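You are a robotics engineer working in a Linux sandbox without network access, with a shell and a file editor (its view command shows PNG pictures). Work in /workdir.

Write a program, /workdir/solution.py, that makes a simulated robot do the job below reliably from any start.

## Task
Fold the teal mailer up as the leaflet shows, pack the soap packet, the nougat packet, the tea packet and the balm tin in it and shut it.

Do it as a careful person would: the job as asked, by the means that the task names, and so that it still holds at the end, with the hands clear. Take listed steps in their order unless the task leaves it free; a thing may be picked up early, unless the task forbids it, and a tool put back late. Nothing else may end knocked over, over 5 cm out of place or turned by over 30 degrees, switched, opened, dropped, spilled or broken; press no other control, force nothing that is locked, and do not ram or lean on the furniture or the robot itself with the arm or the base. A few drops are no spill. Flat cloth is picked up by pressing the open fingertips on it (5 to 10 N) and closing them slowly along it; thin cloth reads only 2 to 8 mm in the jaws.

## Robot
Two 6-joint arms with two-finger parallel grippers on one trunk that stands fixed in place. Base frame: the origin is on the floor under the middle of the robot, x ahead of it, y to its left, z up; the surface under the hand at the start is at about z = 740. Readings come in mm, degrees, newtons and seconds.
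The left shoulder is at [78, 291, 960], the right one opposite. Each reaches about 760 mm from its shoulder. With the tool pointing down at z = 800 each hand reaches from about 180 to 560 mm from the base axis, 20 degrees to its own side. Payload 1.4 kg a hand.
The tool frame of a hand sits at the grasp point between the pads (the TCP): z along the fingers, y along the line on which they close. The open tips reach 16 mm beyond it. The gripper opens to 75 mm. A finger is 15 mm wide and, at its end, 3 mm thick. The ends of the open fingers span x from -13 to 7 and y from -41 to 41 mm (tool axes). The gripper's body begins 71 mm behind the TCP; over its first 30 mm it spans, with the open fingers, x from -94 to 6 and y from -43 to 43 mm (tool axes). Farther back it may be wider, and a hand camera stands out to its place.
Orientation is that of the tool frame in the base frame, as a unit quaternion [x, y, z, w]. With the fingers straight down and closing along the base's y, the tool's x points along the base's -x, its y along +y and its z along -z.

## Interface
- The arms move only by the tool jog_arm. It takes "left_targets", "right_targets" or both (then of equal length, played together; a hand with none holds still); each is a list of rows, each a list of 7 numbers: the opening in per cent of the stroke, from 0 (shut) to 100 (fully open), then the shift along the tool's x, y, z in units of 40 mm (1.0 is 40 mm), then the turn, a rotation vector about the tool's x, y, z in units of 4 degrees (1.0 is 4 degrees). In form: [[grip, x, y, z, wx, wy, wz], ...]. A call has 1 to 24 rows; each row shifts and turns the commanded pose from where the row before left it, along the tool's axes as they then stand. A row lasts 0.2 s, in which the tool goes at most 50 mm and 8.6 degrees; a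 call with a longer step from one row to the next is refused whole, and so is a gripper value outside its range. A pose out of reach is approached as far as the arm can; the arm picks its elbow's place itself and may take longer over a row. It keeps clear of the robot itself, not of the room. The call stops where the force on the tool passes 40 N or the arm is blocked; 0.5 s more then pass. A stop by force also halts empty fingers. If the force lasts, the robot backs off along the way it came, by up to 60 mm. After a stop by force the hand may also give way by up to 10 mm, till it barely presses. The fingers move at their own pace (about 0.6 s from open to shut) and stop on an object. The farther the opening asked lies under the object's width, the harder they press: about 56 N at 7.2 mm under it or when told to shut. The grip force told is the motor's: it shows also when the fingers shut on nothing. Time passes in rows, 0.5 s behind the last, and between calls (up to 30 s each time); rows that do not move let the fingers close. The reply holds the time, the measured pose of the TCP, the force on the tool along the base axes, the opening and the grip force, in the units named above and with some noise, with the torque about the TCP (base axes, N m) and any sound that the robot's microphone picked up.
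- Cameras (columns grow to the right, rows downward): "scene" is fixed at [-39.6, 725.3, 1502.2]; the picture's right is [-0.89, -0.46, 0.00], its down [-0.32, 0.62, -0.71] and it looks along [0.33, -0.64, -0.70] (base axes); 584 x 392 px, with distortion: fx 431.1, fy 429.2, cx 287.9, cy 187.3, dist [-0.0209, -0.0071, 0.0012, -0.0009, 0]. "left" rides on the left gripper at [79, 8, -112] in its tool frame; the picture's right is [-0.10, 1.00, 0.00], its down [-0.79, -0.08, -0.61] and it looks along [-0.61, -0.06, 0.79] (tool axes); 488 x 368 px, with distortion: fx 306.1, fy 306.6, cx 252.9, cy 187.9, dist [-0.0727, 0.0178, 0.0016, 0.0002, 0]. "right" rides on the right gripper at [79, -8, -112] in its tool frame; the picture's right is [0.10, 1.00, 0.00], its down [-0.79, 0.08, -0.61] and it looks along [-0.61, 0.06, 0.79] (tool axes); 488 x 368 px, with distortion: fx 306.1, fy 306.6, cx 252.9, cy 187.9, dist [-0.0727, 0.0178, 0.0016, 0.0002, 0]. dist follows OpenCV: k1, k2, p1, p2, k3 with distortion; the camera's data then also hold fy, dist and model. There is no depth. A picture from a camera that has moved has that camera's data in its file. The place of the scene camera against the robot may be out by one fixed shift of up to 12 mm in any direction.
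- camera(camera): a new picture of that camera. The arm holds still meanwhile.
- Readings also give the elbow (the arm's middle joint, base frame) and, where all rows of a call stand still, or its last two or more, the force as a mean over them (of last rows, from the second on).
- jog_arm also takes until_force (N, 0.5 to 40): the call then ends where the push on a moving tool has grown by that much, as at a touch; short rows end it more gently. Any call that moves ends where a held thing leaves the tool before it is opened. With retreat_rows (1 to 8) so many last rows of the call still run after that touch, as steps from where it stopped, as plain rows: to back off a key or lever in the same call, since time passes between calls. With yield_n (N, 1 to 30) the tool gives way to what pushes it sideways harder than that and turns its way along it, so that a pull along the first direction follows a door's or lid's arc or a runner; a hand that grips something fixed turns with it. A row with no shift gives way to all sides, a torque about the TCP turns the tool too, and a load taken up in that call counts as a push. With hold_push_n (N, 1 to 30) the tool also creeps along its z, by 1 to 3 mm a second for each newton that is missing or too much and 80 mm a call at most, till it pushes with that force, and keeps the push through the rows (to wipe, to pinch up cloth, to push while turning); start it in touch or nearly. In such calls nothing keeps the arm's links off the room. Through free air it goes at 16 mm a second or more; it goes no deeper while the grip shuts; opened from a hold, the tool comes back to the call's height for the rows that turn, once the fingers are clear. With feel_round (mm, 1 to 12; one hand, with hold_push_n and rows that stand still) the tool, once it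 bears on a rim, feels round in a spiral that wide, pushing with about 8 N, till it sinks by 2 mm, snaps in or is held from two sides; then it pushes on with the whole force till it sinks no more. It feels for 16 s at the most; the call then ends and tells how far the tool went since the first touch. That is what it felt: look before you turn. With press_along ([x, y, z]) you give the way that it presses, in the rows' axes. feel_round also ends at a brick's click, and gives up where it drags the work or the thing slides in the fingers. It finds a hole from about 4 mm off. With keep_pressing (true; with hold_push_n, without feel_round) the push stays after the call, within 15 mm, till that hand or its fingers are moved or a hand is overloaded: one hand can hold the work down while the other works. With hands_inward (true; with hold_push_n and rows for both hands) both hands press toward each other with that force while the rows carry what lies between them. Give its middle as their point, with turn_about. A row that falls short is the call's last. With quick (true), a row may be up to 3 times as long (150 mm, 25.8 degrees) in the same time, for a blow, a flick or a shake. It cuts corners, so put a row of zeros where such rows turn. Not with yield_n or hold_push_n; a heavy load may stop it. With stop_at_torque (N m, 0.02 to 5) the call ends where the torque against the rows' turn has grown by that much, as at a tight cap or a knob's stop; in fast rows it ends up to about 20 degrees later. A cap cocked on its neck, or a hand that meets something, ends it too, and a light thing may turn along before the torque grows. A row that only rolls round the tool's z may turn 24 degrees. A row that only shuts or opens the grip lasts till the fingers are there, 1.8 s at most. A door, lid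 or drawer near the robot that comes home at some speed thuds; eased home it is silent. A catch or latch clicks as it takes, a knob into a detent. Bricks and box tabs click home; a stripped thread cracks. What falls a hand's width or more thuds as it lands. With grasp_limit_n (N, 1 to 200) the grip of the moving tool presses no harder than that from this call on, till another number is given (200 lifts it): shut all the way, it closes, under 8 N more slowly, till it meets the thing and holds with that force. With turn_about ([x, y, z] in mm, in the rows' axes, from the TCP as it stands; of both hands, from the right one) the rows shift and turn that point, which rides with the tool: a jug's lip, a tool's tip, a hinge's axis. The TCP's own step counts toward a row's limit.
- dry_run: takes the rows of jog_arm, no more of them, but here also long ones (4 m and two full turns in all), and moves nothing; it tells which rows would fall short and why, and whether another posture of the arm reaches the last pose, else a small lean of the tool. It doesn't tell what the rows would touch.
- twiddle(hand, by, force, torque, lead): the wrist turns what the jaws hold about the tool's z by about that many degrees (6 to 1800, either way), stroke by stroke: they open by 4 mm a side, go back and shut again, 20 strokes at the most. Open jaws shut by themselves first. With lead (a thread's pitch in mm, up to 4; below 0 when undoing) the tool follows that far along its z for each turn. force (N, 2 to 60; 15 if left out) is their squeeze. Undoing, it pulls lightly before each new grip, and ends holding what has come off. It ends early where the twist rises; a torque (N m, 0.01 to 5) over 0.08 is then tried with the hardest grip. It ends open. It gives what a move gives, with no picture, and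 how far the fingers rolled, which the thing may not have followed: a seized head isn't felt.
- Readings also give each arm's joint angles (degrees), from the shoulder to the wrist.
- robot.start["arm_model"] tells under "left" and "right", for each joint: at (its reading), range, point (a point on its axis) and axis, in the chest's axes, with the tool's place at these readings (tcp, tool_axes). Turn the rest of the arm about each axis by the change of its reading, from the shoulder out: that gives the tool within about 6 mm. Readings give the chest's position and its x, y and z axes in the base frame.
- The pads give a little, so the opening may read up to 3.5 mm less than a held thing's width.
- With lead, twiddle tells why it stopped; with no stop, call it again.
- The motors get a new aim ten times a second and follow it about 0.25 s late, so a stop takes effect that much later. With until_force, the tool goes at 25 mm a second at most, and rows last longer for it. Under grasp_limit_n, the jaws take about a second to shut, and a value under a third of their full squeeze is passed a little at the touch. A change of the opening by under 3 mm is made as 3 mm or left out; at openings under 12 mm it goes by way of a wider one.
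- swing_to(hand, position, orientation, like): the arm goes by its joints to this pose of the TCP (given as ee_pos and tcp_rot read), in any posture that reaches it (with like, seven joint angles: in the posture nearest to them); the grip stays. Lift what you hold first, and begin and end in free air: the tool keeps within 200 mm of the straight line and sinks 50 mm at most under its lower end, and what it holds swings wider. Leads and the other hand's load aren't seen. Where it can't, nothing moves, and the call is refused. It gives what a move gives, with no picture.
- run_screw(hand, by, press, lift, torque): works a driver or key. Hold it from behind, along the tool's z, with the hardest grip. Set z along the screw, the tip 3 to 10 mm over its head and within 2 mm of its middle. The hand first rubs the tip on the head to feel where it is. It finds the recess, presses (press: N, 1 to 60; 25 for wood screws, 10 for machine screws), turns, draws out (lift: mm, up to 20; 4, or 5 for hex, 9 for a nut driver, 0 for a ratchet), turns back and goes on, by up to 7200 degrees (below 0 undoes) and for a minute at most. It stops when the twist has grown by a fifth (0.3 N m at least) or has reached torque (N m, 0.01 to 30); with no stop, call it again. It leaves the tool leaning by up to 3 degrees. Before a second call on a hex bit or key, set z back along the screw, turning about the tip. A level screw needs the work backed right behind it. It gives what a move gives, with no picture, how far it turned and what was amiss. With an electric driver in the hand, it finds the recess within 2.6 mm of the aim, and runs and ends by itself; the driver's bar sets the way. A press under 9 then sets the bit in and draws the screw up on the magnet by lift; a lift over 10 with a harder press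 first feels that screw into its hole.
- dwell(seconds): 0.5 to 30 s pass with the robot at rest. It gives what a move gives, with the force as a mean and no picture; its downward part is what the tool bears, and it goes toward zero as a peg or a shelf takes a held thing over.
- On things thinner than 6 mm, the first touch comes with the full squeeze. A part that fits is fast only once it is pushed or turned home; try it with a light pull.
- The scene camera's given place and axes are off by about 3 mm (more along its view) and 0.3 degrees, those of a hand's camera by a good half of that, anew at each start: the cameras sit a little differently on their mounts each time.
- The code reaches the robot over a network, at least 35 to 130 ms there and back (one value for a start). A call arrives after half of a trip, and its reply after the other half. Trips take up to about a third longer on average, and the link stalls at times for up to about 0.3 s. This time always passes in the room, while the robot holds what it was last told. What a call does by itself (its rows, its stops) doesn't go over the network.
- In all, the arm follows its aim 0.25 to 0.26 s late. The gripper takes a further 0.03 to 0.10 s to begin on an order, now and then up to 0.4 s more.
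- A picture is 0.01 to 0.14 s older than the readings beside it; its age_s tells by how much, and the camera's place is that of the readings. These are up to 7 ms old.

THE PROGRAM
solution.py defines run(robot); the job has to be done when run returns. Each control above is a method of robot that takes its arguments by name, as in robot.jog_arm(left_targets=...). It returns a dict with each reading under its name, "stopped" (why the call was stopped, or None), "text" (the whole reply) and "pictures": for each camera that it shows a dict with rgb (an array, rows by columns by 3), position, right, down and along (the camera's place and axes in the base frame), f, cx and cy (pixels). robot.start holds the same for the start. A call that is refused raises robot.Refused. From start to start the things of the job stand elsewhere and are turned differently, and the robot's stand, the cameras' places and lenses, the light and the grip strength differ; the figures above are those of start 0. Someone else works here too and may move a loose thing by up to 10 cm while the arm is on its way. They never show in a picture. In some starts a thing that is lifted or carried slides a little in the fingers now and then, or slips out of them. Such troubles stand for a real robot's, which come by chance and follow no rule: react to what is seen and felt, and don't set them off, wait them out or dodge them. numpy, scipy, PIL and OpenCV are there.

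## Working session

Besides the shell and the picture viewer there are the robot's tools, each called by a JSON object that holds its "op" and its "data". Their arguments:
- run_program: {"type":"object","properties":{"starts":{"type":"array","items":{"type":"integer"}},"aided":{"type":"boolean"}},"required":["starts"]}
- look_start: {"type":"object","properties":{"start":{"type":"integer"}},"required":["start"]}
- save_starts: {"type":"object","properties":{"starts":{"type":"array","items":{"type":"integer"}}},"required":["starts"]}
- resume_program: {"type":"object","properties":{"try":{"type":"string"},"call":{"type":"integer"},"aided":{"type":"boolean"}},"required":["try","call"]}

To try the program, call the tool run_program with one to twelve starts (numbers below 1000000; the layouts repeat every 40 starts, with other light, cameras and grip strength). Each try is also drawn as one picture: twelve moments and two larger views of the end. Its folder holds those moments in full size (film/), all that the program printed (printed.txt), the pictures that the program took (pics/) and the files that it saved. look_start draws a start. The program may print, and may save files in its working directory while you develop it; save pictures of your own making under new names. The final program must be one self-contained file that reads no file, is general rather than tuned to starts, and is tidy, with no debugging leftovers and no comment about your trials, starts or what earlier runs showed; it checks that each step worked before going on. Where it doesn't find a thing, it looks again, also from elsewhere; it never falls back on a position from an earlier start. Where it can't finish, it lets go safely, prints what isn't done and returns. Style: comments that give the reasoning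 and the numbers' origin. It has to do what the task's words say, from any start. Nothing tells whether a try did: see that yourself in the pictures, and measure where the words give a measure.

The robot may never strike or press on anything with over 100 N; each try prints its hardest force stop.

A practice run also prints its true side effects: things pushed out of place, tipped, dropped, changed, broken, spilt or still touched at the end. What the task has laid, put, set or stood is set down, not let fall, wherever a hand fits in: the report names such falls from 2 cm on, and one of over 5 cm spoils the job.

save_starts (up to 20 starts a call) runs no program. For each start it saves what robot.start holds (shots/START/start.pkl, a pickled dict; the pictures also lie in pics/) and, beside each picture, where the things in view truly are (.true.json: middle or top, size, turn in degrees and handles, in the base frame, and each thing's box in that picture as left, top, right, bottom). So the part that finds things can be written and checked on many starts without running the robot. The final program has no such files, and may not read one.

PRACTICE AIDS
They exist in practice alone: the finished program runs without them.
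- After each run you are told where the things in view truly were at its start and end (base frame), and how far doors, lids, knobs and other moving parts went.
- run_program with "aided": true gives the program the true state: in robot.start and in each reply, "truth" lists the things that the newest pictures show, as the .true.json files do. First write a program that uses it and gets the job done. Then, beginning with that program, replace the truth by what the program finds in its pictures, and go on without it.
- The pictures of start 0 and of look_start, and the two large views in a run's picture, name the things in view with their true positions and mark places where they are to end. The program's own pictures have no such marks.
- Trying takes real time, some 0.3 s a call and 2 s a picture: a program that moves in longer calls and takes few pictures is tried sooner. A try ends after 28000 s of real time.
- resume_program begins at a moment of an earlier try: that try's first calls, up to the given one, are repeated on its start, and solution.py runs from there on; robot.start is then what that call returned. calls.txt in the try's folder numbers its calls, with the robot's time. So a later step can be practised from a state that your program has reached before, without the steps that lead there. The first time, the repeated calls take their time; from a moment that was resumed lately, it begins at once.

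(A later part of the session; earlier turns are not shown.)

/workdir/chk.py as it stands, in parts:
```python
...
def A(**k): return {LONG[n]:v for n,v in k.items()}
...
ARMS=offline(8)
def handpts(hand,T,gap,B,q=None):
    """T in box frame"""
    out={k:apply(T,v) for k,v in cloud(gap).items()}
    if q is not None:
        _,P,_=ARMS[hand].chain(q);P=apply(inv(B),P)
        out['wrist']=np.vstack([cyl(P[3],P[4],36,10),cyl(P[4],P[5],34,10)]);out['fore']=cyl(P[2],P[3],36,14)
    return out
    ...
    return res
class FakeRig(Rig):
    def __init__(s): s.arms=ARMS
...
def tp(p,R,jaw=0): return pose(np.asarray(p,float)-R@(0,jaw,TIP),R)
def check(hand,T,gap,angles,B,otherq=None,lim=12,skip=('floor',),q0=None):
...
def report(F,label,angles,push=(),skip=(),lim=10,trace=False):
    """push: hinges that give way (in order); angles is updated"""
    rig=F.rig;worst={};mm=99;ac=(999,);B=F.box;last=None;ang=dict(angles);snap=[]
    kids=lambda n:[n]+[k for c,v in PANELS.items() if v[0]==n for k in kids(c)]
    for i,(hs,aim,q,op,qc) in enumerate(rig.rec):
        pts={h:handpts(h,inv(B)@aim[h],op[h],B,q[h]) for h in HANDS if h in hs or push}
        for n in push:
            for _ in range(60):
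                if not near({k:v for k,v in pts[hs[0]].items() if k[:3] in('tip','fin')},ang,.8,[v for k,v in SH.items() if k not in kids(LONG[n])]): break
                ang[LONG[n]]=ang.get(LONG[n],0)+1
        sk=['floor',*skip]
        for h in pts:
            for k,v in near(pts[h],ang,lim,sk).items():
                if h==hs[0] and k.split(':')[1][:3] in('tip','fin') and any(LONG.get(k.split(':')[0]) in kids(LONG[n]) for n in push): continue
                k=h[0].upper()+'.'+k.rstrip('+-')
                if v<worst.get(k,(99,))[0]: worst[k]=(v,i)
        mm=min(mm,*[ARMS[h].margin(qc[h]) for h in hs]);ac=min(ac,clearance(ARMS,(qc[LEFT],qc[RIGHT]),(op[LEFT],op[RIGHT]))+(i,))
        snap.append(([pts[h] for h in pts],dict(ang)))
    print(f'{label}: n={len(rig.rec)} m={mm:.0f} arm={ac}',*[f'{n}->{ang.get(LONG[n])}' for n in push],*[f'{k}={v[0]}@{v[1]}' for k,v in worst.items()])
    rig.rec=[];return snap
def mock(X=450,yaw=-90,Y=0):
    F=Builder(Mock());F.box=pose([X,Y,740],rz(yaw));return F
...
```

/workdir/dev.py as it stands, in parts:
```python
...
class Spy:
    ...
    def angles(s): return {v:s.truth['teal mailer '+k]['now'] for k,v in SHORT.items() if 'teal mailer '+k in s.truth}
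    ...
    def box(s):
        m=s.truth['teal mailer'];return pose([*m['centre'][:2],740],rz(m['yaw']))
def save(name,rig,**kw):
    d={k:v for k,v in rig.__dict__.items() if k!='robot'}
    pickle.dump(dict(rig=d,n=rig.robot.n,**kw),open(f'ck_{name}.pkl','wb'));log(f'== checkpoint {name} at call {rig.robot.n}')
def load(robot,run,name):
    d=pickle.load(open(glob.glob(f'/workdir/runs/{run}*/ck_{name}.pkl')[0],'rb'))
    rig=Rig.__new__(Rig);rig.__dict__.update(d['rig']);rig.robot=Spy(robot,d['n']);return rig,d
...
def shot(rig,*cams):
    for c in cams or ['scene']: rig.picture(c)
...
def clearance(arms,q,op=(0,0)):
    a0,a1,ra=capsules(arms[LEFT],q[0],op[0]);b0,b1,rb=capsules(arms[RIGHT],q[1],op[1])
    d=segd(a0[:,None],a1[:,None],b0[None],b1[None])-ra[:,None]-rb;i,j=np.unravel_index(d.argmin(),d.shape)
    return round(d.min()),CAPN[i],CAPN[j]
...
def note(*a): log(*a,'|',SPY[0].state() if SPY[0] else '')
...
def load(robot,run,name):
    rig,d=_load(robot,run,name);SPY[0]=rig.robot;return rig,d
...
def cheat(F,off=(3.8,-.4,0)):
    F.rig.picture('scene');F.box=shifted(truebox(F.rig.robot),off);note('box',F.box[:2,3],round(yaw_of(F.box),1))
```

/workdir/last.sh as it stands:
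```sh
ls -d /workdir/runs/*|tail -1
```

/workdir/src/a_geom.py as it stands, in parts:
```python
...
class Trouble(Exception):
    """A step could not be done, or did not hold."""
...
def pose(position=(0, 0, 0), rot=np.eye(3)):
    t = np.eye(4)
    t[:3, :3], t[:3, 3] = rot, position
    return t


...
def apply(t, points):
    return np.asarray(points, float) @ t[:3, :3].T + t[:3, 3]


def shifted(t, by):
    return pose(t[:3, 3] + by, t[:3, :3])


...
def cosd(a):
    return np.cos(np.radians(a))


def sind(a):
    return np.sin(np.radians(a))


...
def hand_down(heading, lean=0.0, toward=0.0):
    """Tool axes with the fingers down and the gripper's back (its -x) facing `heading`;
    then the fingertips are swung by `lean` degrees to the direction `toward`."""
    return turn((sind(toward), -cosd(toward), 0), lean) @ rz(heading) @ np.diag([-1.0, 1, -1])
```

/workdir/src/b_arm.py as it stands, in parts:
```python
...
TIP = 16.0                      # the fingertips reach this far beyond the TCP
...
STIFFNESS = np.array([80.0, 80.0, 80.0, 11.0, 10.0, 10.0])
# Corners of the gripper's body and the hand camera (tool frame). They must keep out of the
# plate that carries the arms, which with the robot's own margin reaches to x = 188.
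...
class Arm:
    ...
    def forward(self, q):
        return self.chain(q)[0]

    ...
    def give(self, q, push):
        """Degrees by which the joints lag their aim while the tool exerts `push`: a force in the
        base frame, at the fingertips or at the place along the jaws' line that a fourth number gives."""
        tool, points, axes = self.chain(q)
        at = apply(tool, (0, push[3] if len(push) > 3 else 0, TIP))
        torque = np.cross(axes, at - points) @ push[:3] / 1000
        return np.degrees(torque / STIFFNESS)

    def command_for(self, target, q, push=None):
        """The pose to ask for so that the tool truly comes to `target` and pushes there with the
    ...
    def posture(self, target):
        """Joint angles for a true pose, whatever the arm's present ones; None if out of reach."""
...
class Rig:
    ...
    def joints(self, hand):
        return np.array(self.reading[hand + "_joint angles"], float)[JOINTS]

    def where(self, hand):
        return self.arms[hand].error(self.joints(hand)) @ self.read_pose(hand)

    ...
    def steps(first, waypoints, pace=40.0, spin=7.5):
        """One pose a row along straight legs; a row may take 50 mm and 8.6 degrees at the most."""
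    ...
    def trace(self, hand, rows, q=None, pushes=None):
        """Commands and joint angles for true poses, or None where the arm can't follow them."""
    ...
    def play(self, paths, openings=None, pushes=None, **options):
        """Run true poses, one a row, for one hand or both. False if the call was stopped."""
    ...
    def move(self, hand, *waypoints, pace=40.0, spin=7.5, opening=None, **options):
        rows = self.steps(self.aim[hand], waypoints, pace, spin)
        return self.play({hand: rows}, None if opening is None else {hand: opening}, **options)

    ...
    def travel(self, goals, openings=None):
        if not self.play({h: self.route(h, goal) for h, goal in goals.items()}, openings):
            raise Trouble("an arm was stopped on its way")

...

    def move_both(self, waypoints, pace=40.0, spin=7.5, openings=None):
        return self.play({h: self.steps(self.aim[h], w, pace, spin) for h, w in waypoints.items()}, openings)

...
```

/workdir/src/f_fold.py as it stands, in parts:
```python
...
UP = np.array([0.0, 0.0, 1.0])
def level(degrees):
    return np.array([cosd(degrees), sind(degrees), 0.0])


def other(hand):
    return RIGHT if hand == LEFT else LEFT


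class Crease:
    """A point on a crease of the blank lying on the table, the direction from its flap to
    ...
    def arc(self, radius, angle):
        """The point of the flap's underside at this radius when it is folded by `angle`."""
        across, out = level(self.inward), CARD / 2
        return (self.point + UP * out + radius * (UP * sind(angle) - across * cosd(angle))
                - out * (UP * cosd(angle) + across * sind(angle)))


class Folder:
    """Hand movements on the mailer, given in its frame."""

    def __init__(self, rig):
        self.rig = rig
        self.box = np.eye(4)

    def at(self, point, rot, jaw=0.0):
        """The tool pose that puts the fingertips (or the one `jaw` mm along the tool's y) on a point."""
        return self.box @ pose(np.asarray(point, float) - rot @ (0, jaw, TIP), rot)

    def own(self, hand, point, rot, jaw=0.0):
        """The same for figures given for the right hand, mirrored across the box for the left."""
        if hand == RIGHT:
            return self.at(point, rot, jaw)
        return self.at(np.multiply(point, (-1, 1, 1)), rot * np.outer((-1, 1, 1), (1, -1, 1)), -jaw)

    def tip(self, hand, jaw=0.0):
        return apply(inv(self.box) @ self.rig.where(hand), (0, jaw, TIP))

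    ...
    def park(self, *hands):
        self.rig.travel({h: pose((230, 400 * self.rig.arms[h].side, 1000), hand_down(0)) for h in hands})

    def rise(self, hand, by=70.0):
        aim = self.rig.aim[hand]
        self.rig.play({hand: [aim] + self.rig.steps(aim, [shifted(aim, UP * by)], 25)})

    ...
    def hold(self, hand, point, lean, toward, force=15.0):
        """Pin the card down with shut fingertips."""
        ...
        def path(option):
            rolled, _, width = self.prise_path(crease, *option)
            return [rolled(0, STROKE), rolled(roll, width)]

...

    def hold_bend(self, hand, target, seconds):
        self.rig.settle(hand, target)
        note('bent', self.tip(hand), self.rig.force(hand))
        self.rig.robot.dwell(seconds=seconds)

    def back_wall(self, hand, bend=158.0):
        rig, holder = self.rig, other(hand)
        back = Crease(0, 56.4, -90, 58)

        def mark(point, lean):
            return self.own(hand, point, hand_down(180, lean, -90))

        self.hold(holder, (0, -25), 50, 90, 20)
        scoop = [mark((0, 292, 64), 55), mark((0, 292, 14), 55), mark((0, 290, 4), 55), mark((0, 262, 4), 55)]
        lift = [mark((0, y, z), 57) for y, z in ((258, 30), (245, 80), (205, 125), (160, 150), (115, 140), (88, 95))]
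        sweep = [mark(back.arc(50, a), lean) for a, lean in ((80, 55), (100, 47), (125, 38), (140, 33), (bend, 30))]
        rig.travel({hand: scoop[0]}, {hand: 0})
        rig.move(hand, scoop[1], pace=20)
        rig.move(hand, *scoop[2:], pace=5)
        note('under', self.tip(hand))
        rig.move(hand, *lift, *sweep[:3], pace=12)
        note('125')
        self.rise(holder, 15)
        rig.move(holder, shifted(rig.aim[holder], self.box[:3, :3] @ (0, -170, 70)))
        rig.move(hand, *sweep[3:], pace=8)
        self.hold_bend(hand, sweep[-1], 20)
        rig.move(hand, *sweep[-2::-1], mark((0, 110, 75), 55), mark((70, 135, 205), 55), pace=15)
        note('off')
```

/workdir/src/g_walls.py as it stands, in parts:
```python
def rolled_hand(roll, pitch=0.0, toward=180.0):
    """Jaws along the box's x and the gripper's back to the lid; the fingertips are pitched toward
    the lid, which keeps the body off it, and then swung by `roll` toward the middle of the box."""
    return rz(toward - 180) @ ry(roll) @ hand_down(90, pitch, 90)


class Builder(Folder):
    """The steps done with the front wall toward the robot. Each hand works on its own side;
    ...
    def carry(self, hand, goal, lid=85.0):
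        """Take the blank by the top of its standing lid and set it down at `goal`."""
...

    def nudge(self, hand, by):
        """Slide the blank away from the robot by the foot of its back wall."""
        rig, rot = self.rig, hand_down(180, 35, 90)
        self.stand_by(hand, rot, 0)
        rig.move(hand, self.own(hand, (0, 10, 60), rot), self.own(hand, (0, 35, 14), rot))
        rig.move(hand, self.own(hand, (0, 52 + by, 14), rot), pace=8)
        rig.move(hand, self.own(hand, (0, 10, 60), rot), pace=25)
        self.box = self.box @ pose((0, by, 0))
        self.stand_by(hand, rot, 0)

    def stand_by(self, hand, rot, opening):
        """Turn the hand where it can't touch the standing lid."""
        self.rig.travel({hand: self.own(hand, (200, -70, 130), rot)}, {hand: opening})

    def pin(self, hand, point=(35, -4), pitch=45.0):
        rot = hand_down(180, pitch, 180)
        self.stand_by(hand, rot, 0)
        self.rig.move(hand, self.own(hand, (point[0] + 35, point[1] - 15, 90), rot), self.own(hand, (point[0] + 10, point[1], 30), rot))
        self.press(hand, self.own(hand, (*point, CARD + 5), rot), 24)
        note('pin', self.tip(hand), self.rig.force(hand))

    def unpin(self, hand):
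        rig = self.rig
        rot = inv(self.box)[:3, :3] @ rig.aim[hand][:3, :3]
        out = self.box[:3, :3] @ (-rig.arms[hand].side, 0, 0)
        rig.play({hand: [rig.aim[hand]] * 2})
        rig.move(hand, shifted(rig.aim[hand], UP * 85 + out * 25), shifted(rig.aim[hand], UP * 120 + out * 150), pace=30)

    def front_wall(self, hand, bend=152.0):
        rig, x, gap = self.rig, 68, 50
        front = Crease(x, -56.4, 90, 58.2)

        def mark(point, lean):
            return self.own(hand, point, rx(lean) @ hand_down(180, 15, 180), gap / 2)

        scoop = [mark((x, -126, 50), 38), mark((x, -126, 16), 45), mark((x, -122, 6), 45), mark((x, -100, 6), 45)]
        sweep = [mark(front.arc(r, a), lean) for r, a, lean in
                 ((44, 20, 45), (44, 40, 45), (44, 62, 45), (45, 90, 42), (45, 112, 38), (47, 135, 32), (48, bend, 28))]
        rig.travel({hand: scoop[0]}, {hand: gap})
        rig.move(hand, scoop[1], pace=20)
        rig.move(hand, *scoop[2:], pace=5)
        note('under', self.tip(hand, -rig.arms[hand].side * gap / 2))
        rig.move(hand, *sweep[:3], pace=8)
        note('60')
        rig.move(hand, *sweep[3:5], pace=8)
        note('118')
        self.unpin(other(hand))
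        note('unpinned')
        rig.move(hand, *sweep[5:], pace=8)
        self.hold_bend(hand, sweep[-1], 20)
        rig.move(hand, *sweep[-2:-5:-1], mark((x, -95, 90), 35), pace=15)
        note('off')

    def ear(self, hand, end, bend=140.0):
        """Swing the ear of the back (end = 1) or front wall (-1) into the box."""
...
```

```bash
cd /workdir; python - <<'EOF'
s=open('src/f_fold.py').read()
s=s.replace("""        rig.move(hand, *lift, *sweep[:3], pace=12)
        note('125')
        self.rise(holder, 15)
        rig.move(holder, shifted(rig.aim[holder], self.box[:3, :3] @ (0, -170, 70)))
        rig.move(hand, *sweep[3:], pace=8)
""","""        rig.move(hand, *lift, *sweep, pace=12)
""").replace("""mark((70, 135, 205), 55), pace=15)
""","""mark((70, 135, 205), 55), pace=15)
        self.rise(holder, 15)
        rig.move(holder, shifted(rig.aim[holder], self.box[:3, :3] @ (0, -90, 70)))
""").replace("self.hold(holder, (0, -25), 50, 90, 20)","self.hold(holder, (0, -32), 54, 90, 20)")
open('src/f_fold.py','w').write(s)
s=open('src/g_walls.py').read()
s=s.replace("""        rig.move(hand, *sweep[3:5], pace=8)
        note('118')
        self.unpin(other(hand))
        note('unpinned')
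        rig.move(hand, *sweep[5:], pace=8)
""","""        rig.move(hand, *sweep[3:], pace=8)
""").replace("point=(35, -4), pitch=45.0):\n        rot = hand_down(180, pitch, 180)","point=(38, 26), pitch=45.0):\n        rot = rx(9) @ hand_down(180, pitch, 180)")
s=s.replace("(point[0] + 35, point[1] - 15, 90)","(point[0] + 35, point[1] - 25, 90)")
open('src/g_walls.py','w').write(s)
EOF
cat > t2.py <<'EOF'
from chk import *
B=pose([376,-87,740],rz(0))
for y,l in[(-25,50),(-32,54),(-38,54)]:
  for b in(143,150,156): print(y,l,b,check(RIGHT,tp((0,y,5),hand_down(0,l,90)),0,A(B=b,F=22,T=15),B)[1])
F=mock(455);a=A(B=88,F=21,T=15)
F.pin(RIGHT);report(F,'pin',a)
F.front_wall(LEFT);report(F,'front',a,['F']);a.update(A(F=85))
F.stand_by(LEFT,rolled_hand(52,0,160),0);report(F,'sb',a)
F.ear(LEFT,1);s=report(F,'lbe',a,['lbe']);a.update(A(lbe=85))
F.ear(LEFT,-1);s2=report(F,'lfe',a,['lfe'])
EOF
python t2.py
```

```text
-25 50 143 m38 F:fin-=10 F:rail=9 lid:rail=0 T:rail=0 T:motor=0 T:cam=3 T:wrist=0 rfe:fin-=11 rfe:rail=11 rw:rail=0
-25 50 150 m38 F:fin-=10 F:rail=9 lid:fin+=0 lid:rail=0 T:rail=0 T:motor=0 T:cam=0 T:wrist=0 rfe:fin-=11 rfe:rail=11 rw:fin+=0 rw:rail=0
-25 50 156 m38 F:fin-=10 F:rail=9 lid:fin+=0 lid:fin-=5 lid:rail=0 T:rail=0 T:motor=0 T:cam=0 T:wrist=0 rfe:fin-=11 rfe:rail=11 rw:fin+=0 rw:fin-=5 rw:rail=1
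-32 54 143 m34 F:fin-=2 lid:rail=5 T:rail=0 T:motor=4 T:wrist=0 rfe:fin-=5 rw:rail=5
-32 54 150 m34 F:fin-=2 lid:fin+=3 lid:rail=0 T:fin+=9 T:rail=0 T:motor=0 T:cam=0 T:wrist=0 rfe:fin-=5 rw:fin+=3 rw:rail=1
-32 54 156 m34 F:fin-=2 lid:fin+=0 lid:rail=0 T:fin+=5 T:rail=0 T:motor=0 T:cam=0 T:wrist=0 rfe:fin-=5 rw:fin+=0 rw:rail=3
-38 54 143 m34 F:tip-=7 F:fin-=0 lid:rail=9 T:rail=2 T:motor=7 T:wrist=6 rfe:fin-=8 rw:rail=10
-38 54 150 m34 F:tip-=7 F:fin-=0 lid:fin+=6 lid:rail=0 T:fin+=6 T:rail=0 T:motor=0 T:cam=0 T:wrist=0 rfe:fin-=8 rw:fin+=6 rw:rail=6
-38 54 156 m34 F:tip-=7 F:fin-=0 lid:fin+=0 lid:rail=1 T:fin+=1 T:rail=0 T:motor=0 T:cam=0 T:wrist=0 rfe:fin-=8 rw:fin+=0 rw:rail=8
pin: n=32 m=10 arm=(432, 'g-', 'back', 22) R.lid:rail=0@22 R.T:rail=9@21 R.rw:rail=0@21 R.T:wrist=9@23 R.rw:wrist=8@25
front: n=55 m=12 arm=(86, 'g-', 'back', 43) F->156 R.lid:rail=0@0 R.rw:rail=0@0 R.rw:wrist=8@0 R.F:rail=9@38 R.rfe:rail=7@38 R.F:fin=9@41
sb: n=20 m=37 arm=(126, 'g+', 'wrist', 0)
lbe: n=41 m=32 arm=(142, 'f-', 'back', 30) lbe->140 R.lid:rail=0@0 R.rw:rail=0@0 R.rw:wrist=8@0 L.lw:fin=8@30 L.lw:rail=8@30
lfe: n=32 m=39 arm=(136, 'f-', 'g-', 21) lfe->137 R.lid:rail=0@0 R.rw:rail=0@0 R.rw:wrist=8@0 L.lbe:fin=7@19
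```

```bash
cd /workdir; sed -i 's/point=(38, 26)/point=(38, 20)/' src/g_walls.py; sed -i 's/def back_wall(self, hand, bend=158.0)/def back_wall(self, hand, bend=155.0)/' src/f_fold.py; cat > solution.py <<'EOF'
import sys; sys.path.insert(0,'/workdir')
from dev import *
@guarded
def run(robot):
    rig,d=load(robot,'034','prised');spy=rig.robot;F=Builder(rig);F.box=d['B']
    F.back_wall(LEFT);F.park(RIGHT);cheat(F);save('back',rig,B=F.box)
    assert spy.angles()['B']>70
    F.carry(LEFT,pose([425,0,740],rz(-90)),85);F.nudge(LEFT,35);note('nudged');cheat(F);save('turned',rig,B=F.box)
    F.pin(RIGHT);F.front_wall(LEFT)
    F.stand_by(LEFT,rolled_hand(52,0,160),0);cheat(F);save('front',rig,B=F.box)
    F.ear(LEFT,1);F.ear(LEFT,-1);F.stand_by(LEFT,hand_down(150,20,150),0);cheat(F);shot(rig,LEFT);save('ears',rig,B=F.box)
EOF
```

```text
(no output)
```

{"op": "resume_program", "data": {"try": "034_start8", "call": 56, "aided": true}}

```text
start 8: the program ran to its end; ended at 218 s after 40 calls; force stops 0; side effects: welcome mailer is still touched; picture: runs/035_start8/film.png
truly, at the start (base frame, mm): teal mailer middle [376.0, -87.0, 741.0], turned -10.0 degrees; soap packet middle [225.0, 265.0, 751.0], turned -72.0 degrees; teal mailer inside top [376.0, -83.0, 743.0], turned -10.0 degrees; nougat packet middle [215.0, 170.0, 750.0], turned 69.0 degrees; tea packet middle [242.0, -246.0, 751.0], turned 179.0 degrees; balm tin middle [375.0, -298.0, 751.0], turned 119.0 degrees; teal mailer left lid wing middle [299.0, 100.0, 741.0], turned to 0.0 degrees (shut 90.0, open 0.0); teal mailer lid middle [405.0, 80.0, 741.0], turned to -0.0 degrees (shut 90.0, open 0.0); teal mailer left back ear middle [273.0, 17.0, 741.0], turned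 to 0.0 degrees (shut 90.0, open 0.0); teal mailer tuck flap middle [419.0, 159.0, 741.0], turned to -0.0 degrees (shut 90.0, open 0.0); teal mailer back wall middle [391.0, -2.0, 741.0], turned to -0.0 degrees (shut 90.0, open 0.0); teal mailer left outer wall middle [250.0, -64.0, 741.0], turned to -0.0 degrees (shut 90.0, open 0.0); teal mailer left front ear middle [243.0, -148.0, 741.0], turned to -0.0 degrees (shut 90.0, open 0.0); teal mailer left wall top middle [218.0, -59.0, 741.0], turned to 0.0 degrees (shut 90.0, open 0.0); teal mailer front wall middle [361.0, -171.0, 741.0], turned to 0.0 degrees (shut 90.0, open 0.0); teal mailer left inner wall middle [187.0, -53.0, 741.0], turned to 0.0 degrees (shut 90.0, open 0.0)
truly, at the end (base frame, mm): teal mailer middle [468.0, 6.0, 741.0], turned -100.0 degrees; soap packet middle [225.0, 265.0, 751.0], turned -72.0 degrees; teal mailer inside top [472.0, 6.0, 743.0], turned -100.0 degrees; nougat packet middle [215.0, 170.0, 750.0], turned 69.0 degrees; teal mailer right outer wall middle [446.0, -119.0, 742.0], turned to 0.1 degrees (shut 90.0, open 0.0); teal mailer back wall middle [532.0, -5.0, 770.0], turned to 74.4 degrees (shut 90.0, open 0.0); teal mailer right back ear middle [511.0, -123.0, 768.0], turned to -1.1 degrees (shut 90.0, open 0.0); teal mailer right wall top middle [440.0, -151.0, 742.0], turned to -0.0 degrees (shut 90.0, open 0.0); teal mailer front wall middle [388.0, 21.0, 756.0], turned to 30.1 degrees (shut 90.0, open 0.0); teal mailer right front ear middle [368.0, -98.0, 755.0], turned to 0.0 degrees (shut 90.0, open 0.0); teal mailer right lid wing middle [535.0, -115.0, 851.0], turned to 0.0 degrees (shut 90.0, open 0.0); teal mailer lid middle [553.0, -9.0, 850.0], turned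 to 0.5 degrees (shut 90.0, open 0.0); teal mailer right inner wall middle [435.0, -182.0, 742.0], turned to -0.0 degrees (shut 90.0, open 0.0); teal mailer left front ear middle [410.0, 138.0, 755.0], turned to 0.0 degrees (shut 90.0, open 0.0); teal mailer left back ear middle [553.0, 113.0, 768.0], turned to -1.1 degrees (shut 90.0, open 0.0); teal mailer left outer wall middle [491.0, 132.0, 742.0], turned to 0.0 degrees (shut 90.0, open 0.0)
truly, parts that move: teal mailer left lid wing turns from 90 (shut) to 0 (open) degrees: 0 at the start, 0 to 0.1 on the way, 0.1 at the end; teal mailer lid turns from 90 (shut) to 0 (open) degrees: -0 at the start, -0 to 10.7 on the way, 0.5 at the end; teal mailer left back ear turns from 90 (shut) to 0 (open) degrees: 0 at the start, -11 to 0 on the way, -1.1 at the end; teal mailer tuck flap turns from 90 (shut) to 0 (open) degrees: -0 at the start, -0 to 38.8 on the way, 10.1 at the end; teal mailer back wall turns from 90 (shut) to 0 (open) degrees: -0 at the start, -0 to 140.1 on the way, 74.4 at the end; teal mailer left outer wall turns from 90 (shut) to 0 (open) degrees: -0 at the start, -0 to 0.1 on the way, 0 at the end; teal mailer left front ear turns from 90 (shut) to 0 (open) degrees: -0 at the start, -0 to -0 on the way, 0 at the end; teal mailer left wall top turns from 90 (shut) to 0 (open) degrees: 0 at the start, 0 to 0 on the way, -0 at the end
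```

```bash
cd /workdir; R=$(sh last.sh); cat $R/log.txt
```

```text
hold [ -0.  -36.8  -3.1] [-2.3  0.3 20.4] | #58 box 375,-91,741 y-10 t0 F=22 T=15
under [ -0.9 265.3   0.4] | #61 box 375,-91,741 y-10 t0 F=22 T=15
bent [ 3.7 11.3 35.5] [-1.4  3.8  7.2] | #64 box 375,-91,741 y-10 t0 F=22 B=140 T=18 lbe=-10 rbe=-10
off | #68 box 375,-91,741 y-10 t0 F=22 B=82 T=18
box [378.8 -91.2] -9.9 | #70 box 375,-91,741 y-10 t0 B=82 T=18
== checkpoint back at call 70
gripped 2.3 | #73 box 376,-94,742 y-10 t0 F=22 B=83 lid=3 T=5
carried | #75 box 433,2,760 y-90 t17 B=72 T=2
put | #78 box 434,0,741 y-89 t0 B=82 T=10
nudged | #83 box 450,1,741 y-91 t0 F=22 B=74 T=10
box [454.2   1. ] -90.8 | #84 box 450,1,741 y-91 t0 F=22 B=74 T=10
== checkpoint turned at call 84
pin [48.6 12.4 -2.1] [-2.2 -0.1 24.7] | #87 box 450,1,741 y-91 t0 F=22 B=74
under [-68.6 -98.5   7.5] | #90 box 450,1,741 y-91 t0 F=22 B=74
60 | #91 box 450,1,741 y-91 t0 F=36 B=74
bent [-78.7 -22.4  17.9] [-8.6  4.5  2.4] | #92 box 468,6,741 y-100 t0 F=55 B=74
off | #94 box 468,6,741 y-100 t0 F=30 B=74
box [472.1   6.1] -100.0 | #96 box 468,6,741 y-100 t0 F=30 B=74
== checkpoint front at call 96
line 95, in ear
    rig.travel({hand: shifted(poses[0], UP * 50)}, {hand: 0})
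    ~~~~~~~~~~^^^^^^^^^^^^^^^^^^^^^^^^^^^^^^^^^^^^^^^^^^^^^^^
  File "/workdir/src/b_arm.py", line 219, in travel
    if not self.play({h: self.route(h, goal) for h, goal in goals.items()}, openings):
                         ~~~~~~~~~~^^^^^^^^^
  File "/workdir/src/b_arm.py", line 209, in route
    raise Trouble(f"the {hand} arm can't reach where it has to go")
dev.Trouble: the left arm can't reach where it has to go

wall 138
```

```bash
cd /workdir; python - <<'EOF'
s=open('src/b_arm.py').read()
s=s.replace('''    def move_both(''','''    def drive(self, hand, marks, force, most, pace=8.0):
        """Go through (pose, direction) marks against a load that resists along those directions.
        The wrist gives about 3.5 mm a newton, so the push is led by the force that the lag shows."""
        arm, before = self.arms[hand], np.zeros(3)
        for target, way in list(marks) + [marks[-1]] * 2:
            target = shifted(target, way * force * FLEX)
            rows = self.steps(self.aim[hand], [target], pace)
            pushes = [before + (force * way - before) * (i + 1) / len(rows) for i in range(len(rows))]
            if not self.play({hand: rows}, pushes={hand: pushes}):
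                raise Trouble("a flap is stuck")
            q, before = self.joints(hand), pushes[-1]
            soft = (apply(arm.forward(q + arm.give(q, way)), (0, 0, TIP)) - apply(arm.forward(q), (0, 0, TIP))) @ way
            lag = (apply(target, (0, 0, TIP)) - apply(self.where(hand), (0, 0, TIP)))
            note('   drive %.1f N lag %.1f soft %.1f' % (force, lag @ way, soft), lag, self.force(hand))
            force = float(np.clip(force + lag @ way / (soft + FLEX), 0, most))
        return before

    def back_off(self, hand, waypoints, push, pace=15.0):
        """Leave a loaded pose, dropping the push over the first rows."""
        rows = self.steps(self.aim[hand], waypoints, pace)
        self.play({hand: rows}, pushes={hand: [push * share for share in (0.75, 0.5, 0.25, 0)]})

    def move_both(''')
s=s.replace("# Corners of the gripper's","FLEX = 0.6                      # mm a newton by which links and gears give unseen by the motors\n# Corners of the gripper's")
open('src/b_arm.py','w').write(s)

s=open('src/f_fold.py').read()
s=s.replace('''

class Folder:''','''
    def normal(self, angle):
        """The direction in which the flap moves at that angle."""
        return UP * cosd(angle) + level(self.inward) * sind(angle)


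class Folder:''')
s=s.replace('''    def tip(self''','''    def way(self, hand, direction):
        return self.box[:3, :3] @ np.multiply(direction, (1 if hand == RIGHT else -1, 1, 1))

    def tip(self''')
i=s.index("    def hold_bend(");j=s.index("    def back_wall");s=s[:i]+s[j:]
s=s.replace("""        sweep = [mark(back.arc(50, a), lean) for a, lean in ((80, 55), (100, 47), (125, 38), (140, 33), (bend, 30))]
""","""        sweep = [(mark(back.arc(50, a), lean), self.way(hand, back.normal(a)))
                 for a, lean in ((80, 55), (100, 47), (120, 38), (135, 33), (bend, 30))]
""").replace("""        rig.move(hand, *lift, *sweep, pace=12)
        self.hold_bend(hand, sweep[-1], 20)
        rig.move(hand, *sweep[-2::-1], mark((0, 110, 75), 55), mark((70, 135, 205), 55), pace=15)
""","""        rig.move(hand, *lift, pace=12)
        push = rig.drive(hand, sweep, 3, 12)
        rig.robot.dwell(seconds=20)
        rig.back_off(hand, [p for p, _ in sweep[-2::-1]] + [mark((0, 110, 75), 55), mark((70, 135, 205), 55)], push)
""").replace("bend=155.0","bend=145.0")
open('src/f_fold.py','w').write(s)

s=open('src/g_walls.py').read()
i=s.index("    def nudge(");j=s.index("    def stand_by");s=s[:i]+s[j:]
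i=s.index("    def front_wall(")
s=s[:i]+'''    def front_wall(self, hand, bend=145.0):
        rig, x, gap = self.rig, 50, 50
        front = Crease(x, -56.4, 90, 58.2)

        def mark(point, lean):
            return self.own(hand, point, rx(lean) @ hand_down(180, 18, 180), gap / 2)

        scoop = [mark((x, -126, 50), 30), mark((x, -124, 16), 33), mark((x, -122, 7), 35), mark((x, -103, 7), 35)]
        sweep = [(mark(front.arc(r, a), lean), self.way(hand, front.normal(a))) for r, a, lean in
                 ((47, 22, 38), (46, 42, 40), (46, 65, 40), (46, 90, 38), (46, 112, 35), (47, 130, 32), (48, bend, 28))]
        rig.travel({hand: scoop[0]}, {hand: gap})
        rig.move(hand, scoop[1], pace=20)
        rig.move(hand, *scoop[2:], pace=5)
        note('under', self.tip(hand, -rig.arms[hand].side * gap / 2))
        push = rig.drive(hand, sweep, 3, 12)
        rig.robot.dwell(seconds=20)
        rig.back_off(hand, [p for p, _ in sweep[-2:-5:-1]] + [mark((x, -95, 90), 30)], push)
        note('off')

    def ear(self, hand, end, bend=140.0):
        """Swing the ear of the back (end = 1) or front wall (-1) into the box."""
        rig = self.rig

        def mark(radius, angle, toward, behind=9.0):
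            x = radius * cosd(angle) + behind * sind(angle)
            y = behind * cosd(angle) - radius * sind(angle)
            return (self.own(hand, (95 + x, end * (57 + y), 32), rolled_hand(52, 0, toward)),
                    self.way(hand, (-sind(angle), -end * cosd(angle), 0)))

        if end > 0:
            marks = [mark(75, 0, 175, 28), mark(36, 0, 175, 28), mark(36, 30, 170), mark(36, 60, 160),
                     mark(36, 90, 152), mark(36, 115, 145), mark(36, bend, 142, 4)]
        else:
            marks = [mark(75, 0, 160, 45), mark(36, 0, 160, 32), mark(36, 30, 160), mark(36, 60, 155),
                     mark(36, 90, 155), mark(36, 115, 155), mark(36, bend, 155, 6)]
        poses = [p for p, _ in marks]
        rig.travel({hand: shifted(poses[0], UP * 50)}, {hand: 0})
        rig.move(hand, *poses[:2], pace=20)
        push = rig.drive(hand, marks[2:], 1, 6)
        rig.robot.dwell(seconds=10)
        rig.back_off(hand, poses[-2:-4:-1] + [shifted(poses[-3], self.way(hand, (60, 0, 50)))], push)
        note('off')
'''
s=s.replace("CARD + 5), rot), 24)","CARD + 5), rot), 27)")
open('src/g_walls.py','w').write(s)
EOF
cat > t2.py <<'EOF'
from chk import *
F=mock(430);a=A(B=88,F=21,T=15)
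F.pin(RIGHT);report(F,'pin',a)
F.front_wall(LEFT);report(F,'front',a,['F']);a.update(A(F=85))
F.stand_by(LEFT,rolled_hand(52,0,160),0);report(F,'sb',a)
F.ear(LEFT,1);s=report(F,'lbe',a,['lbe']);a.update(A(lbe=85))
F.ear(LEFT,-1);s2=report(F,'lfe',a,['lfe'])
EOF
python t2.py
cat > solution.py <<'EOF'
import sys; sys.path.insert(0,'/workdir')
from dev import *
@guarded
def run(robot):
    rig,d=load(robot,'034','prised');spy=rig.robot;F=Builder(rig);F.box=d['B']
    F.back_wall(LEFT);F.park(RIGHT);cheat(F);save('back',rig,B=F.box)
    assert spy.angles()['B']>70
    F.carry(LEFT,pose([425,0,740],rz(-90)),85);F.stand_by(LEFT,hand_down(180),50);cheat(F);save('turned',rig,B=F.box)
    F.pin(RIGHT);F.front_wall(LEFT)
    F.stand_by(LEFT,rolled_hand(52,0,160),0);cheat(F);save('front',rig,B=F.box)
    F.ear(LEFT,1);F.ear(LEFT,-1);F.stand_by(LEFT,hand_down(150,20,150),0);cheat(F);shot(rig,LEFT);save('ears',rig,B=F.box)
EOF
```

```text
pin: n=32 m=10 arm=(425, 'g-', 'back', 22) R.lid:rail=5@22 R.rw:rail=1@24
front: n=54 m=12 arm=(84, 'g-', 'back', 25) F->151 R.lid:rail=5@0 R.rw:rail=1@0 R.F:rail=7@35 R.rfe:rail=5@35 R.F:fin=4@40 R.rfe:fin=8@38
sb: n=20 m=37 arm=(113, 'g+', 'wrist', 0)
lbe: n=44 m=36 arm=(155, 'f-', 'back', 31) lbe->144 R.lid:rail=5@0 R.rw:rail=1@0 L.B:fin=7@31 L.lw:fin=7@31 L.lw:rail=6@31
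lfe: n=40 m=31 arm=(138, 'f-', 'back', 27) lfe->144 R.lid:rail=5@0 R.rw:rail=1@0 L.lbe:fin=9@24 L.F:fin=8@27
```

{"op": "resume_program", "data": {"try": "034_start8", "call": 56, "aided": true}}

```text
start 8: the program ran to its end; ended at 217 s after 48 calls; force stops 0; side effects: welcome mailer is still touched; picture: runs/036_start8/film.png
truly, at the start (base frame, mm): teal mailer middle [376.0, -87.0, 741.0], turned -10.0 degrees; soap packet middle [225.0, 265.0, 751.0], turned -72.0 degrees; teal mailer inside top [376.0, -83.0, 743.0], turned -10.0 degrees; nougat packet middle [215.0, 170.0, 750.0], turned 69.0 degrees; tea packet middle [242.0, -246.0, 751.0], turned 179.0 degrees; balm tin middle [375.0, -298.0, 751.0], turned 119.0 degrees; teal mailer left lid wing middle [299.0, 100.0, 741.0], turned to 0.0 degrees (shut 90.0, open 0.0); teal mailer lid middle [405.0, 80.0, 741.0], turned to -0.0 degrees (shut 90.0, open 0.0); teal mailer left back ear middle [273.0, 17.0, 741.0], turned to 0.0 degrees (shut 90.0, open 0.0); teal mailer tuck flap middle [419.0, 159.0, 741.0], turned to -0.0 degrees (shut 90.0, open 0.0); teal mailer back wall middle [391.0, -2.0, 741.0], turned to -0.0 degrees (shut 90.0, open 0.0); teal mailer left outer wall middle [250.0, -64.0, 741.0], turned to -0.0 degrees (shut 90.0, open 0.0); teal mailer left front ear middle [243.0, -148.0, 741.0], turned to -0.0 degrees (shut 90.0, open 0.0); teal mailer left wall top middle [218.0, -59.0, 741.0], turned to 0.0 degrees (shut 90.0, open 0.0); teal mailer front wall middle [361.0, -171.0, 741.0], turned to 0.0 degrees (shut 90.0, open 0.0); teal mailer left inner wall middle [187.0, -53.0, 741.0], turned to 0.0 degrees (shut 90.0, open 0.0)
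truly, at the end (base frame, mm): teal mailer middle [451.0, 7.0, 741.0], turned -99.0 degrees; soap packet middle [225.0, 265.0, 751.0], turned -72.0 degrees; teal mailer inside top [455.0, 7.0, 743.0], turned -99.0 degrees; nougat packet middle [215.0, 170.0, 750.0], turned 69.0 degrees; tea packet middle [242.0, -246.0, 751.0], turned 179.0 degrees; balm tin middle [375.0, -298.0, 751.0], turned 119.0 degrees; teal mailer right outer wall middle [432.0, -119.0, 742.0], turned to 0.5 degrees (shut 90.0, open 0.0); teal mailer back wall middle [511.0, -2.0, 770.0], turned to 81.0 degrees (shut 90.0, open 0.0); teal mailer right back ear middle [493.0, -120.0, 769.0], turned to -0.6 degrees (shut 90.0, open 0.0); teal mailer right wall top middle [427.0, -151.0, 742.0], turned to -0.0 degrees (shut 90.0, open 0.0); teal mailer front wall middle [372.0, 19.0, 759.0], turned to 36.4 degrees (shut 90.0, open 0.0); teal mailer right front ear middle [355.0, -99.0, 758.0], turned to 0.0 degrees (shut 90.0, open 0.0); teal mailer right lid wing middle [507.0, -111.0, 854.0], turned to 0.0 degrees (shut 90.0, open 0.0); teal mailer lid middle [523.0, -4.0, 853.0], turned to 0.5 degrees (shut 90.0, open 0.0); teal mailer right inner wall middle [422.0, -182.0, 742.0], turned to -0.0 degrees (shut 90.0, open 0.0); teal mailer left front ear middle [391.0, 138.0, 758.0], turned to 0.0 degrees (shut 90.0, open 0.0)
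truly, parts that move: teal mailer left lid wing turns from 90 (shut) to 0 (open) degrees: 0 at the start, 0 to 0.1 on the way, 0.1 at the end; teal mailer lid turns from 90 (shut) to 0 (open) degrees: -0 at the start, -0.1 to 10.6 on the way, 0.5 at the end; teal mailer left back ear turns from 90 (shut) to 0 (open) degrees: 0 at the start, -13.2 to 0 on the way, -0.6 at the end; teal mailer tuck flap turns from 90 (shut) to 0 (open) degrees: -0 at the start, -0 to 17.9 on the way, 10.3 at the end; teal mailer back wall turns from 90 (shut) to 0 (open) degrees: -0 at the start, -0 to 141.1 on the way, 81 at the end; teal mailer left outer wall turns from 90 (shut) to 0 (open) degrees: -0 at the start, -0 to 0.2 on the way, 0 at the end; teal mailer left front ear turns from 90 (shut) to 0 (open) degrees: -0 at the start, -0 to -0 on the way, 0 at the end; teal mailer left wall top turns from 90 (shut) to 0 (open) degrees: 0 at the start, -0.1 to 0 on the way, -0.1 at the end
```

```bash
cd /workdir; R=$(sh last.sh); cat $R/log.txt | sed 's/,741 / /; s/ t0 / /'
```

```text
hold [ -0.  -36.8  -3.1] [-2.3  0.3 20.4] | #58 box 375,-91 y-10 F=22 T=15
under [ -1.3 265.4   0.3] | #61 box 375,-91 y-10 F=22 T=15
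   drive 3.0 N lag 0.9 soft 3.4 [-2.  -1.7 -6.6] [0.1 3.2 0.2] | #64 box 375,-91 y-10 F=22 B=80 lid=2 T=18
   drive 3.2 N lag -1.3 soft 2.6 [-0.9  2.5 -5.3] [ 3.3  0.5 -0.2] | #65 box 375,-91 y-10 F=22 B=100 T=18
   drive 2.8 N lag 1.9 soft 2.2 [-0.9  1.4 -5.9] [-3.2  4.1  2.5] | #66 box 375,-91 y-10 F=22 B=116 T=18
   drive 3.5 N lag 0.7 soft 2.1 [-0.2  4.1 -5. ] [-5.9  5.   3.4] | #67 box 375,-91 y-10 F=22 B=132 T=18
   drive 3.7 N lag 6.8 soft 2.3 [-0.7  1.2 -9.1] [-2.7  3.6  5.9] | #68 box 375,-91 y-10 F=22 B=136 T=18 lbe=-3 rbe=-3
   drive 6.1 N lag 5.9 soft 2.3 [-0.3  2.4 -8.9] [4.  1.7 4.8] | #69 box 375,-91 y-10 F=22 B=139 T=18 lbe=-7 rbe=-7
   drive 8.1 N lag 4.3 soft 2.3 [ 0.3  3.3 -7.6] [-0.5  4.3  7.3] | #70 box 375,-91 y-10 F=22 B=141 T=18 lbe=-13 rbe=-13
off | #74 box 375,-91 y-10 F=22 B=83 T=18
box [378.8 -91.2] -9.9 | #76 box 375,-91 y-10 B=83 T=18
== checkpoint back at call 76
gripped 2.3 | #79 box 375,-93 y-10 F=22 B=83 lid=3 T=5
carried | #80 box 433,2,760 y-90 t17 B=72 T=2
put | #83 box 434,2 y-89 B=83 T=10
box [438.1   1.3] -89.3 | #85 box 434,2 y-89 F=22 B=83 T=10
== checkpoint turned at call 85
pin [47.   9.1 -5.7] [-0.9 -0.3 25.8] | #88 box 434,2 y-89 F=22 B=83
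under [ -50.  -104.4    7.8] | #91 box 434,2 y-89 F=22 B=83
   drive 3.0 N lag -4.3 soft 6.8 [-4.3  0.9 -2.9] [-0.4  1.2 -1.7] | #92 box 434,2 y-89 F=34 B=83
   drive 2.4 N lag 2.0 soft 7.8 [0.3 0.5 2.4] [ 1.  -4.4 -5. ] | #93 box 434,2 y-89 F=41 B=83
   drive 2.7 N lag 9.5 soft 7.2 [ 7.1 -0.9  7.2] [-2.1 -1.3 -6.1] | #94 box 435,2 y-90 F=50 B=83
   drive 3.9 N lag 10.3 soft 4.9 [ 10.4 -11.1   9.8] [-3.5 -2.  -2.4] | #95 box 444,5 y-95 F=56 B=82
   drive 5.8 N lag 5.8 soft 2.6 [ 11.5 -14.8  12.4] [-5.1 -0.4 -2.1] | #96 box 450,7 y-98 F=61 B=81
   drive 7.6 N lag 1.0 soft 1.4 [ 16.7 -15.6  18.1] [-9.4  4.5  2.5] | #97 box 451,7 y-99 F=62 B=81
   drive 8.1 N lag -8.3 soft 1.1 [ 21.5 -16.4  25.1] [-4.7  1.1  1.1] | #98 box 451,7 y-99 F=63 B=81
   drive 3.3 N lag -9.7 soft 1.1 [ 20.5 -16.3  26. ] [-1.1  0.5 -3.5] | #99 box 451,7 y-99 F=63 B=81
   drive 0.0 N lag -5.1 soft 1.2 [ 20.6 -13.2  20.5] [-2.3  1.3 -5.2] | #100 box 451,7 y-99 F=65 B=81
off | #102 box 451,7 y-99 F=36 B=81
box [454.8   6.9] -98.8 | #104 box 451,7 y-99 F=36 B=81
== checkpoint front at call 104
line 85, in ear
    rig.travel({hand: shifted(poses[0], UP * 50)}, {hand: 0})
    ~~~~~~~~~~^^^^^^^^^^^^^^^^^^^^^^^^^^^^^^^^^^^^^^^^^^^^^^^
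  File "/workdir/src/b_arm.py", line 220, in travel
    if not self.play({h: self.route(h, goal) for h, goal in goals.items()}, openings):
                         ~~~~~~~~~~^^^^^^^^^
  File "/workdir/src/b_arm.py", line 210, in route
    raise Trouble(f"the {hand} arm can't reach where it has to go")
dev.Trouble: the left arm can't reach where it has to go

wall 150
```

```bash
cd /workdir; cat > t2.py <<'EOF'
from chk import *
B=pose([435,0,740],rz(-90));F=mock(435)
res=[]
for xp,pp in[(20,48),(35,48)]:
  Tp=tp((xp,18,8),rx(10)@hand_down(180,pp,180));qp=ARMS[RIGHT].posture(B@Tp);_,qc,_=ARMS[RIGHT].command_for(B@Tp,qp,np.array([0,0,-30.]))
  print('pin',xp,check(RIGHT,Tp,0,A(B=85,F=145),B)[1])
  for xs in(0,15,30):
    for ps,hd in[(30,180),(42,180),(30,205),(42,205),(30,155)]:
      front=Crease(xs,-56.4,90,58.2);cl=[];bad=''
      for r,a,lean in((50,8,35),(46,65,40),(46,112,36),(48,145,34)):
        T=F.own(LEFT,front.arc(r,a),rx(lean)@hand_down(hd,ps,hd),20);q=ARMS[LEFT].posture(T)
        t=None if q is None else F.rig.trace(LEFT,[T],q,[F.way(LEFT,front.normal(a))*5])
        if not t: bad+=' X%d'%a;continue
        cl.append(clearance(ARMS,(t[1][0],qc),(40,0))[0])
        if a==8: bad+=' '+check(LEFT,inv(B)@T,40,A(B=85,F=22),B,skip=('floor','F'))[1]
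      print(' ',xp+5+xs,xs,ps,hd,cl,bad)
EOF
python t2.py
```

```text
pin 20 m49 F:fin+=1 B:rail=11 lid:rail=7 ri:cam=7 rw:rail=7 table:cam=10
  25 0 30 180 [41, 67, 64, 64]  m35 
  25 0 42 180 [46, 73, 82, 82]  m28 
  25 0 30 205 [41, 44, 45, 43]  m43 
  25 0 42 205 [43, 61, 68, 65]  m40 
  25 0 30 155 [43, 68, 62, 60]  m30 
  40 15 30 180 [55, 81, 78, 78]  m32 
  40 15 42 180 [61, 88, 97, 96]  m26 
  40 15 30 205 [55, 58, 60, 57]  m40 
  40 15 42 205 [59, 75, 82, 80]  m37 
  40 15 30 155 [57, 81, 77, 75]  m27 
  55 30 30 180 [69, 95, 92, 92]  m29 
  55 30 42 180 [76, 104, 111, 109]  m23 
  55 30 30 205 [69, 72, 74, 72]  m38 
  55 30 42 205 [74, 90, 97, 94]  m35 
  55 30 30 155 [72, 95, 91, 89]  m24 
pin 35 m48 F:fin+=1 rfe:fin+=9 ri:cam=7 rw:rail=7 table:cam=10
  40 0 30 180 [50, 78, 76, 77]  m35 
  40 0 42 180 [56, 87, 95, 91]  m28 
  40 0 30 205 [50, 55, 57, 55]  m43 
  40 0 42 205 [54, 73, 79, 77]  m40 
  40 0 30 155 [52, 79, 74, 73]  m30 
  55 15 30 180 [65, 92, 91, 89]  m32 
  55 15 42 180 [71, 102, 110, 105]  m26 
  55 15 30 205 [65, 69, 71, 69]  m40 
  55 15 42 205 [68, 87, 94, 91]  m37 
  55 15 30 155 [67, 93, 89, 87]  m27 
  70 30 30 180 [79, 105, 105, 101]  m29 
  70 30 42 180 [87, 116, 123, 118]  m23 
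  70 30 30 205 [79, 83, 85, 84]  m38 
  70 30 42 205 [82, 102, 108, 106]  m35 
  70 30 30 155 [81, 107, 103, 102]  m24 
```

```bash
cd /workdir; python - <<'EOF'
s=open('chk.py').read()
s=s.replace("class FakeRig","""from scipy.spatial import cKDTree
def hh(a,b):
    return int(cKDTree(np.vstack(list(a.values()))).query(np.vstack(list(b.values())),distance_upper_bound=60)[0].clip(0,60).min())
class FakeRig""")
s=s.replace("        sk=['floor',*skip]\n","        sk=['floor',*skip]\n        if len(pts)==2:\n            d=hh(*pts.values())\n            if d<worst.get('hands',(25,))[0]: worst['hands']=(d,i)\n")
open('chk.py','w').write(s)
EOF
cat > t2.py <<'EOF'
from chk import *
B=pose([435,0,740],rz(-90));F=mock(435)
for xp,pp in[(20,47),(35,47)]:
  Tp=tp((xp,20,8),rx(10)@hand_down(180,pp,180));qp=ARMS[RIGHT].posture(B@Tp);P=handpts(RIGHT,Tp,0,B,qp)
  for xs in(5,20):
    for ps,hd,l2,gap in[(30,180,36,40),(42,180,36,40),(42,180,48,20),(30,180,48,20),(30,205,48,20),(42,205,48,20)]:
      front=Crease(xs,-56.4,90,58.2);cl=[];bad=''
      for r,a,lean in((50,8,35),(46,65,40),(46,112,l2),(48,145,l2)):
        T=F.own(LEFT,front.arc(r,a),rx(lean)@hand_down(hd,ps,hd),gap/2);q=ARMS[LEFT].posture(T)
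        t=None if q is None else F.rig.trace(LEFT,[T],q,[F.way(LEFT,front.normal(a))*5])
        if not t: bad+=' X%d'%a;continue
        H=handpts(LEFT,inv(B)@T,gap,B,q);cl.append(hh(P,H))
        if a in(8,145): bad+=' '+check(LEFT,inv(B)@T,gap,A(B=85,F=max(22,a)),B,skip=('floor','F'))[1]
      print(' ',xp+5+xs,xp,xs,ps,hd,l2,gap,cl,bad)
EOF
python t2.py
```

```text
  30 20 5 30 180 36 40 [57, 24, 0, 0]  m34  m49 
  30 20 5 42 180 36 40 [60, 28, 7, 4]  m27  m43 
  30 20 5 42 180 48 20 [60, 46, 24, 14]  m26  m29 
  30 20 5 30 180 48 20 [60, 43, 19, 6]  m33  m40 
  30 20 5 30 205 48 20 [60, 41, 21, 10]  m40  m36 
  30 20 5 42 205 48 20 [60, 42, 22, 10]  m37  m31 
  45 20 20 30 180 36 40 [59, 29, 8, 1]  m31  m47 
  45 20 20 42 180 36 40 [60, 38, 21, 19]  m25  m41 
  45 20 20 42 180 48 20 [60, 53, 34, 27]  m24  m28 
  45 20 20 30 180 48 20 [60, 46, 24, 11]  m30  m37 
  45 20 20 30 205 48 20 [60, 49, 29, 18]  m37  m34 
  45 20 20 42 205 48 20 [60, 51, 31, 21]  m34  m29 
  45 35 5 30 180 36 40 [59, 29, 8, 1]  m34  m49 
  45 35 5 42 180 36 40 [60, 38, 21, 19]  m27  m43 
  45 35 5 42 180 48 20 [60, 53, 34, 27]  m26  m29 
  45 35 5 30 180 48 20 [60, 46, 24, 11]  m33  m40 
  45 35 5 30 205 48 20 [60, 49, 29, 18]  m40  m36 
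  45 35 5 42 205 48 20 [60, 51, 31, 21]  m37  m31 
  60 35 20 30 180 36 40 [60, 39, 22, 15]  m31  m47 
  60 35 20 42 180 36 40 [60, 50, 36, 34]  m25  m41 
  60 35 20 42 180 48 20 [60, 60, 47, 41]  m24  m28 
  60 35 20 30 180 48 20 [60, 53, 34, 22]  m30  m37 
  60 35 20 30 205 48 20 [60, 57, 37, 26]  m37  m34 
  60 35 20 42 205 48 20 [60, 60, 41, 31]  m34  m29 
```

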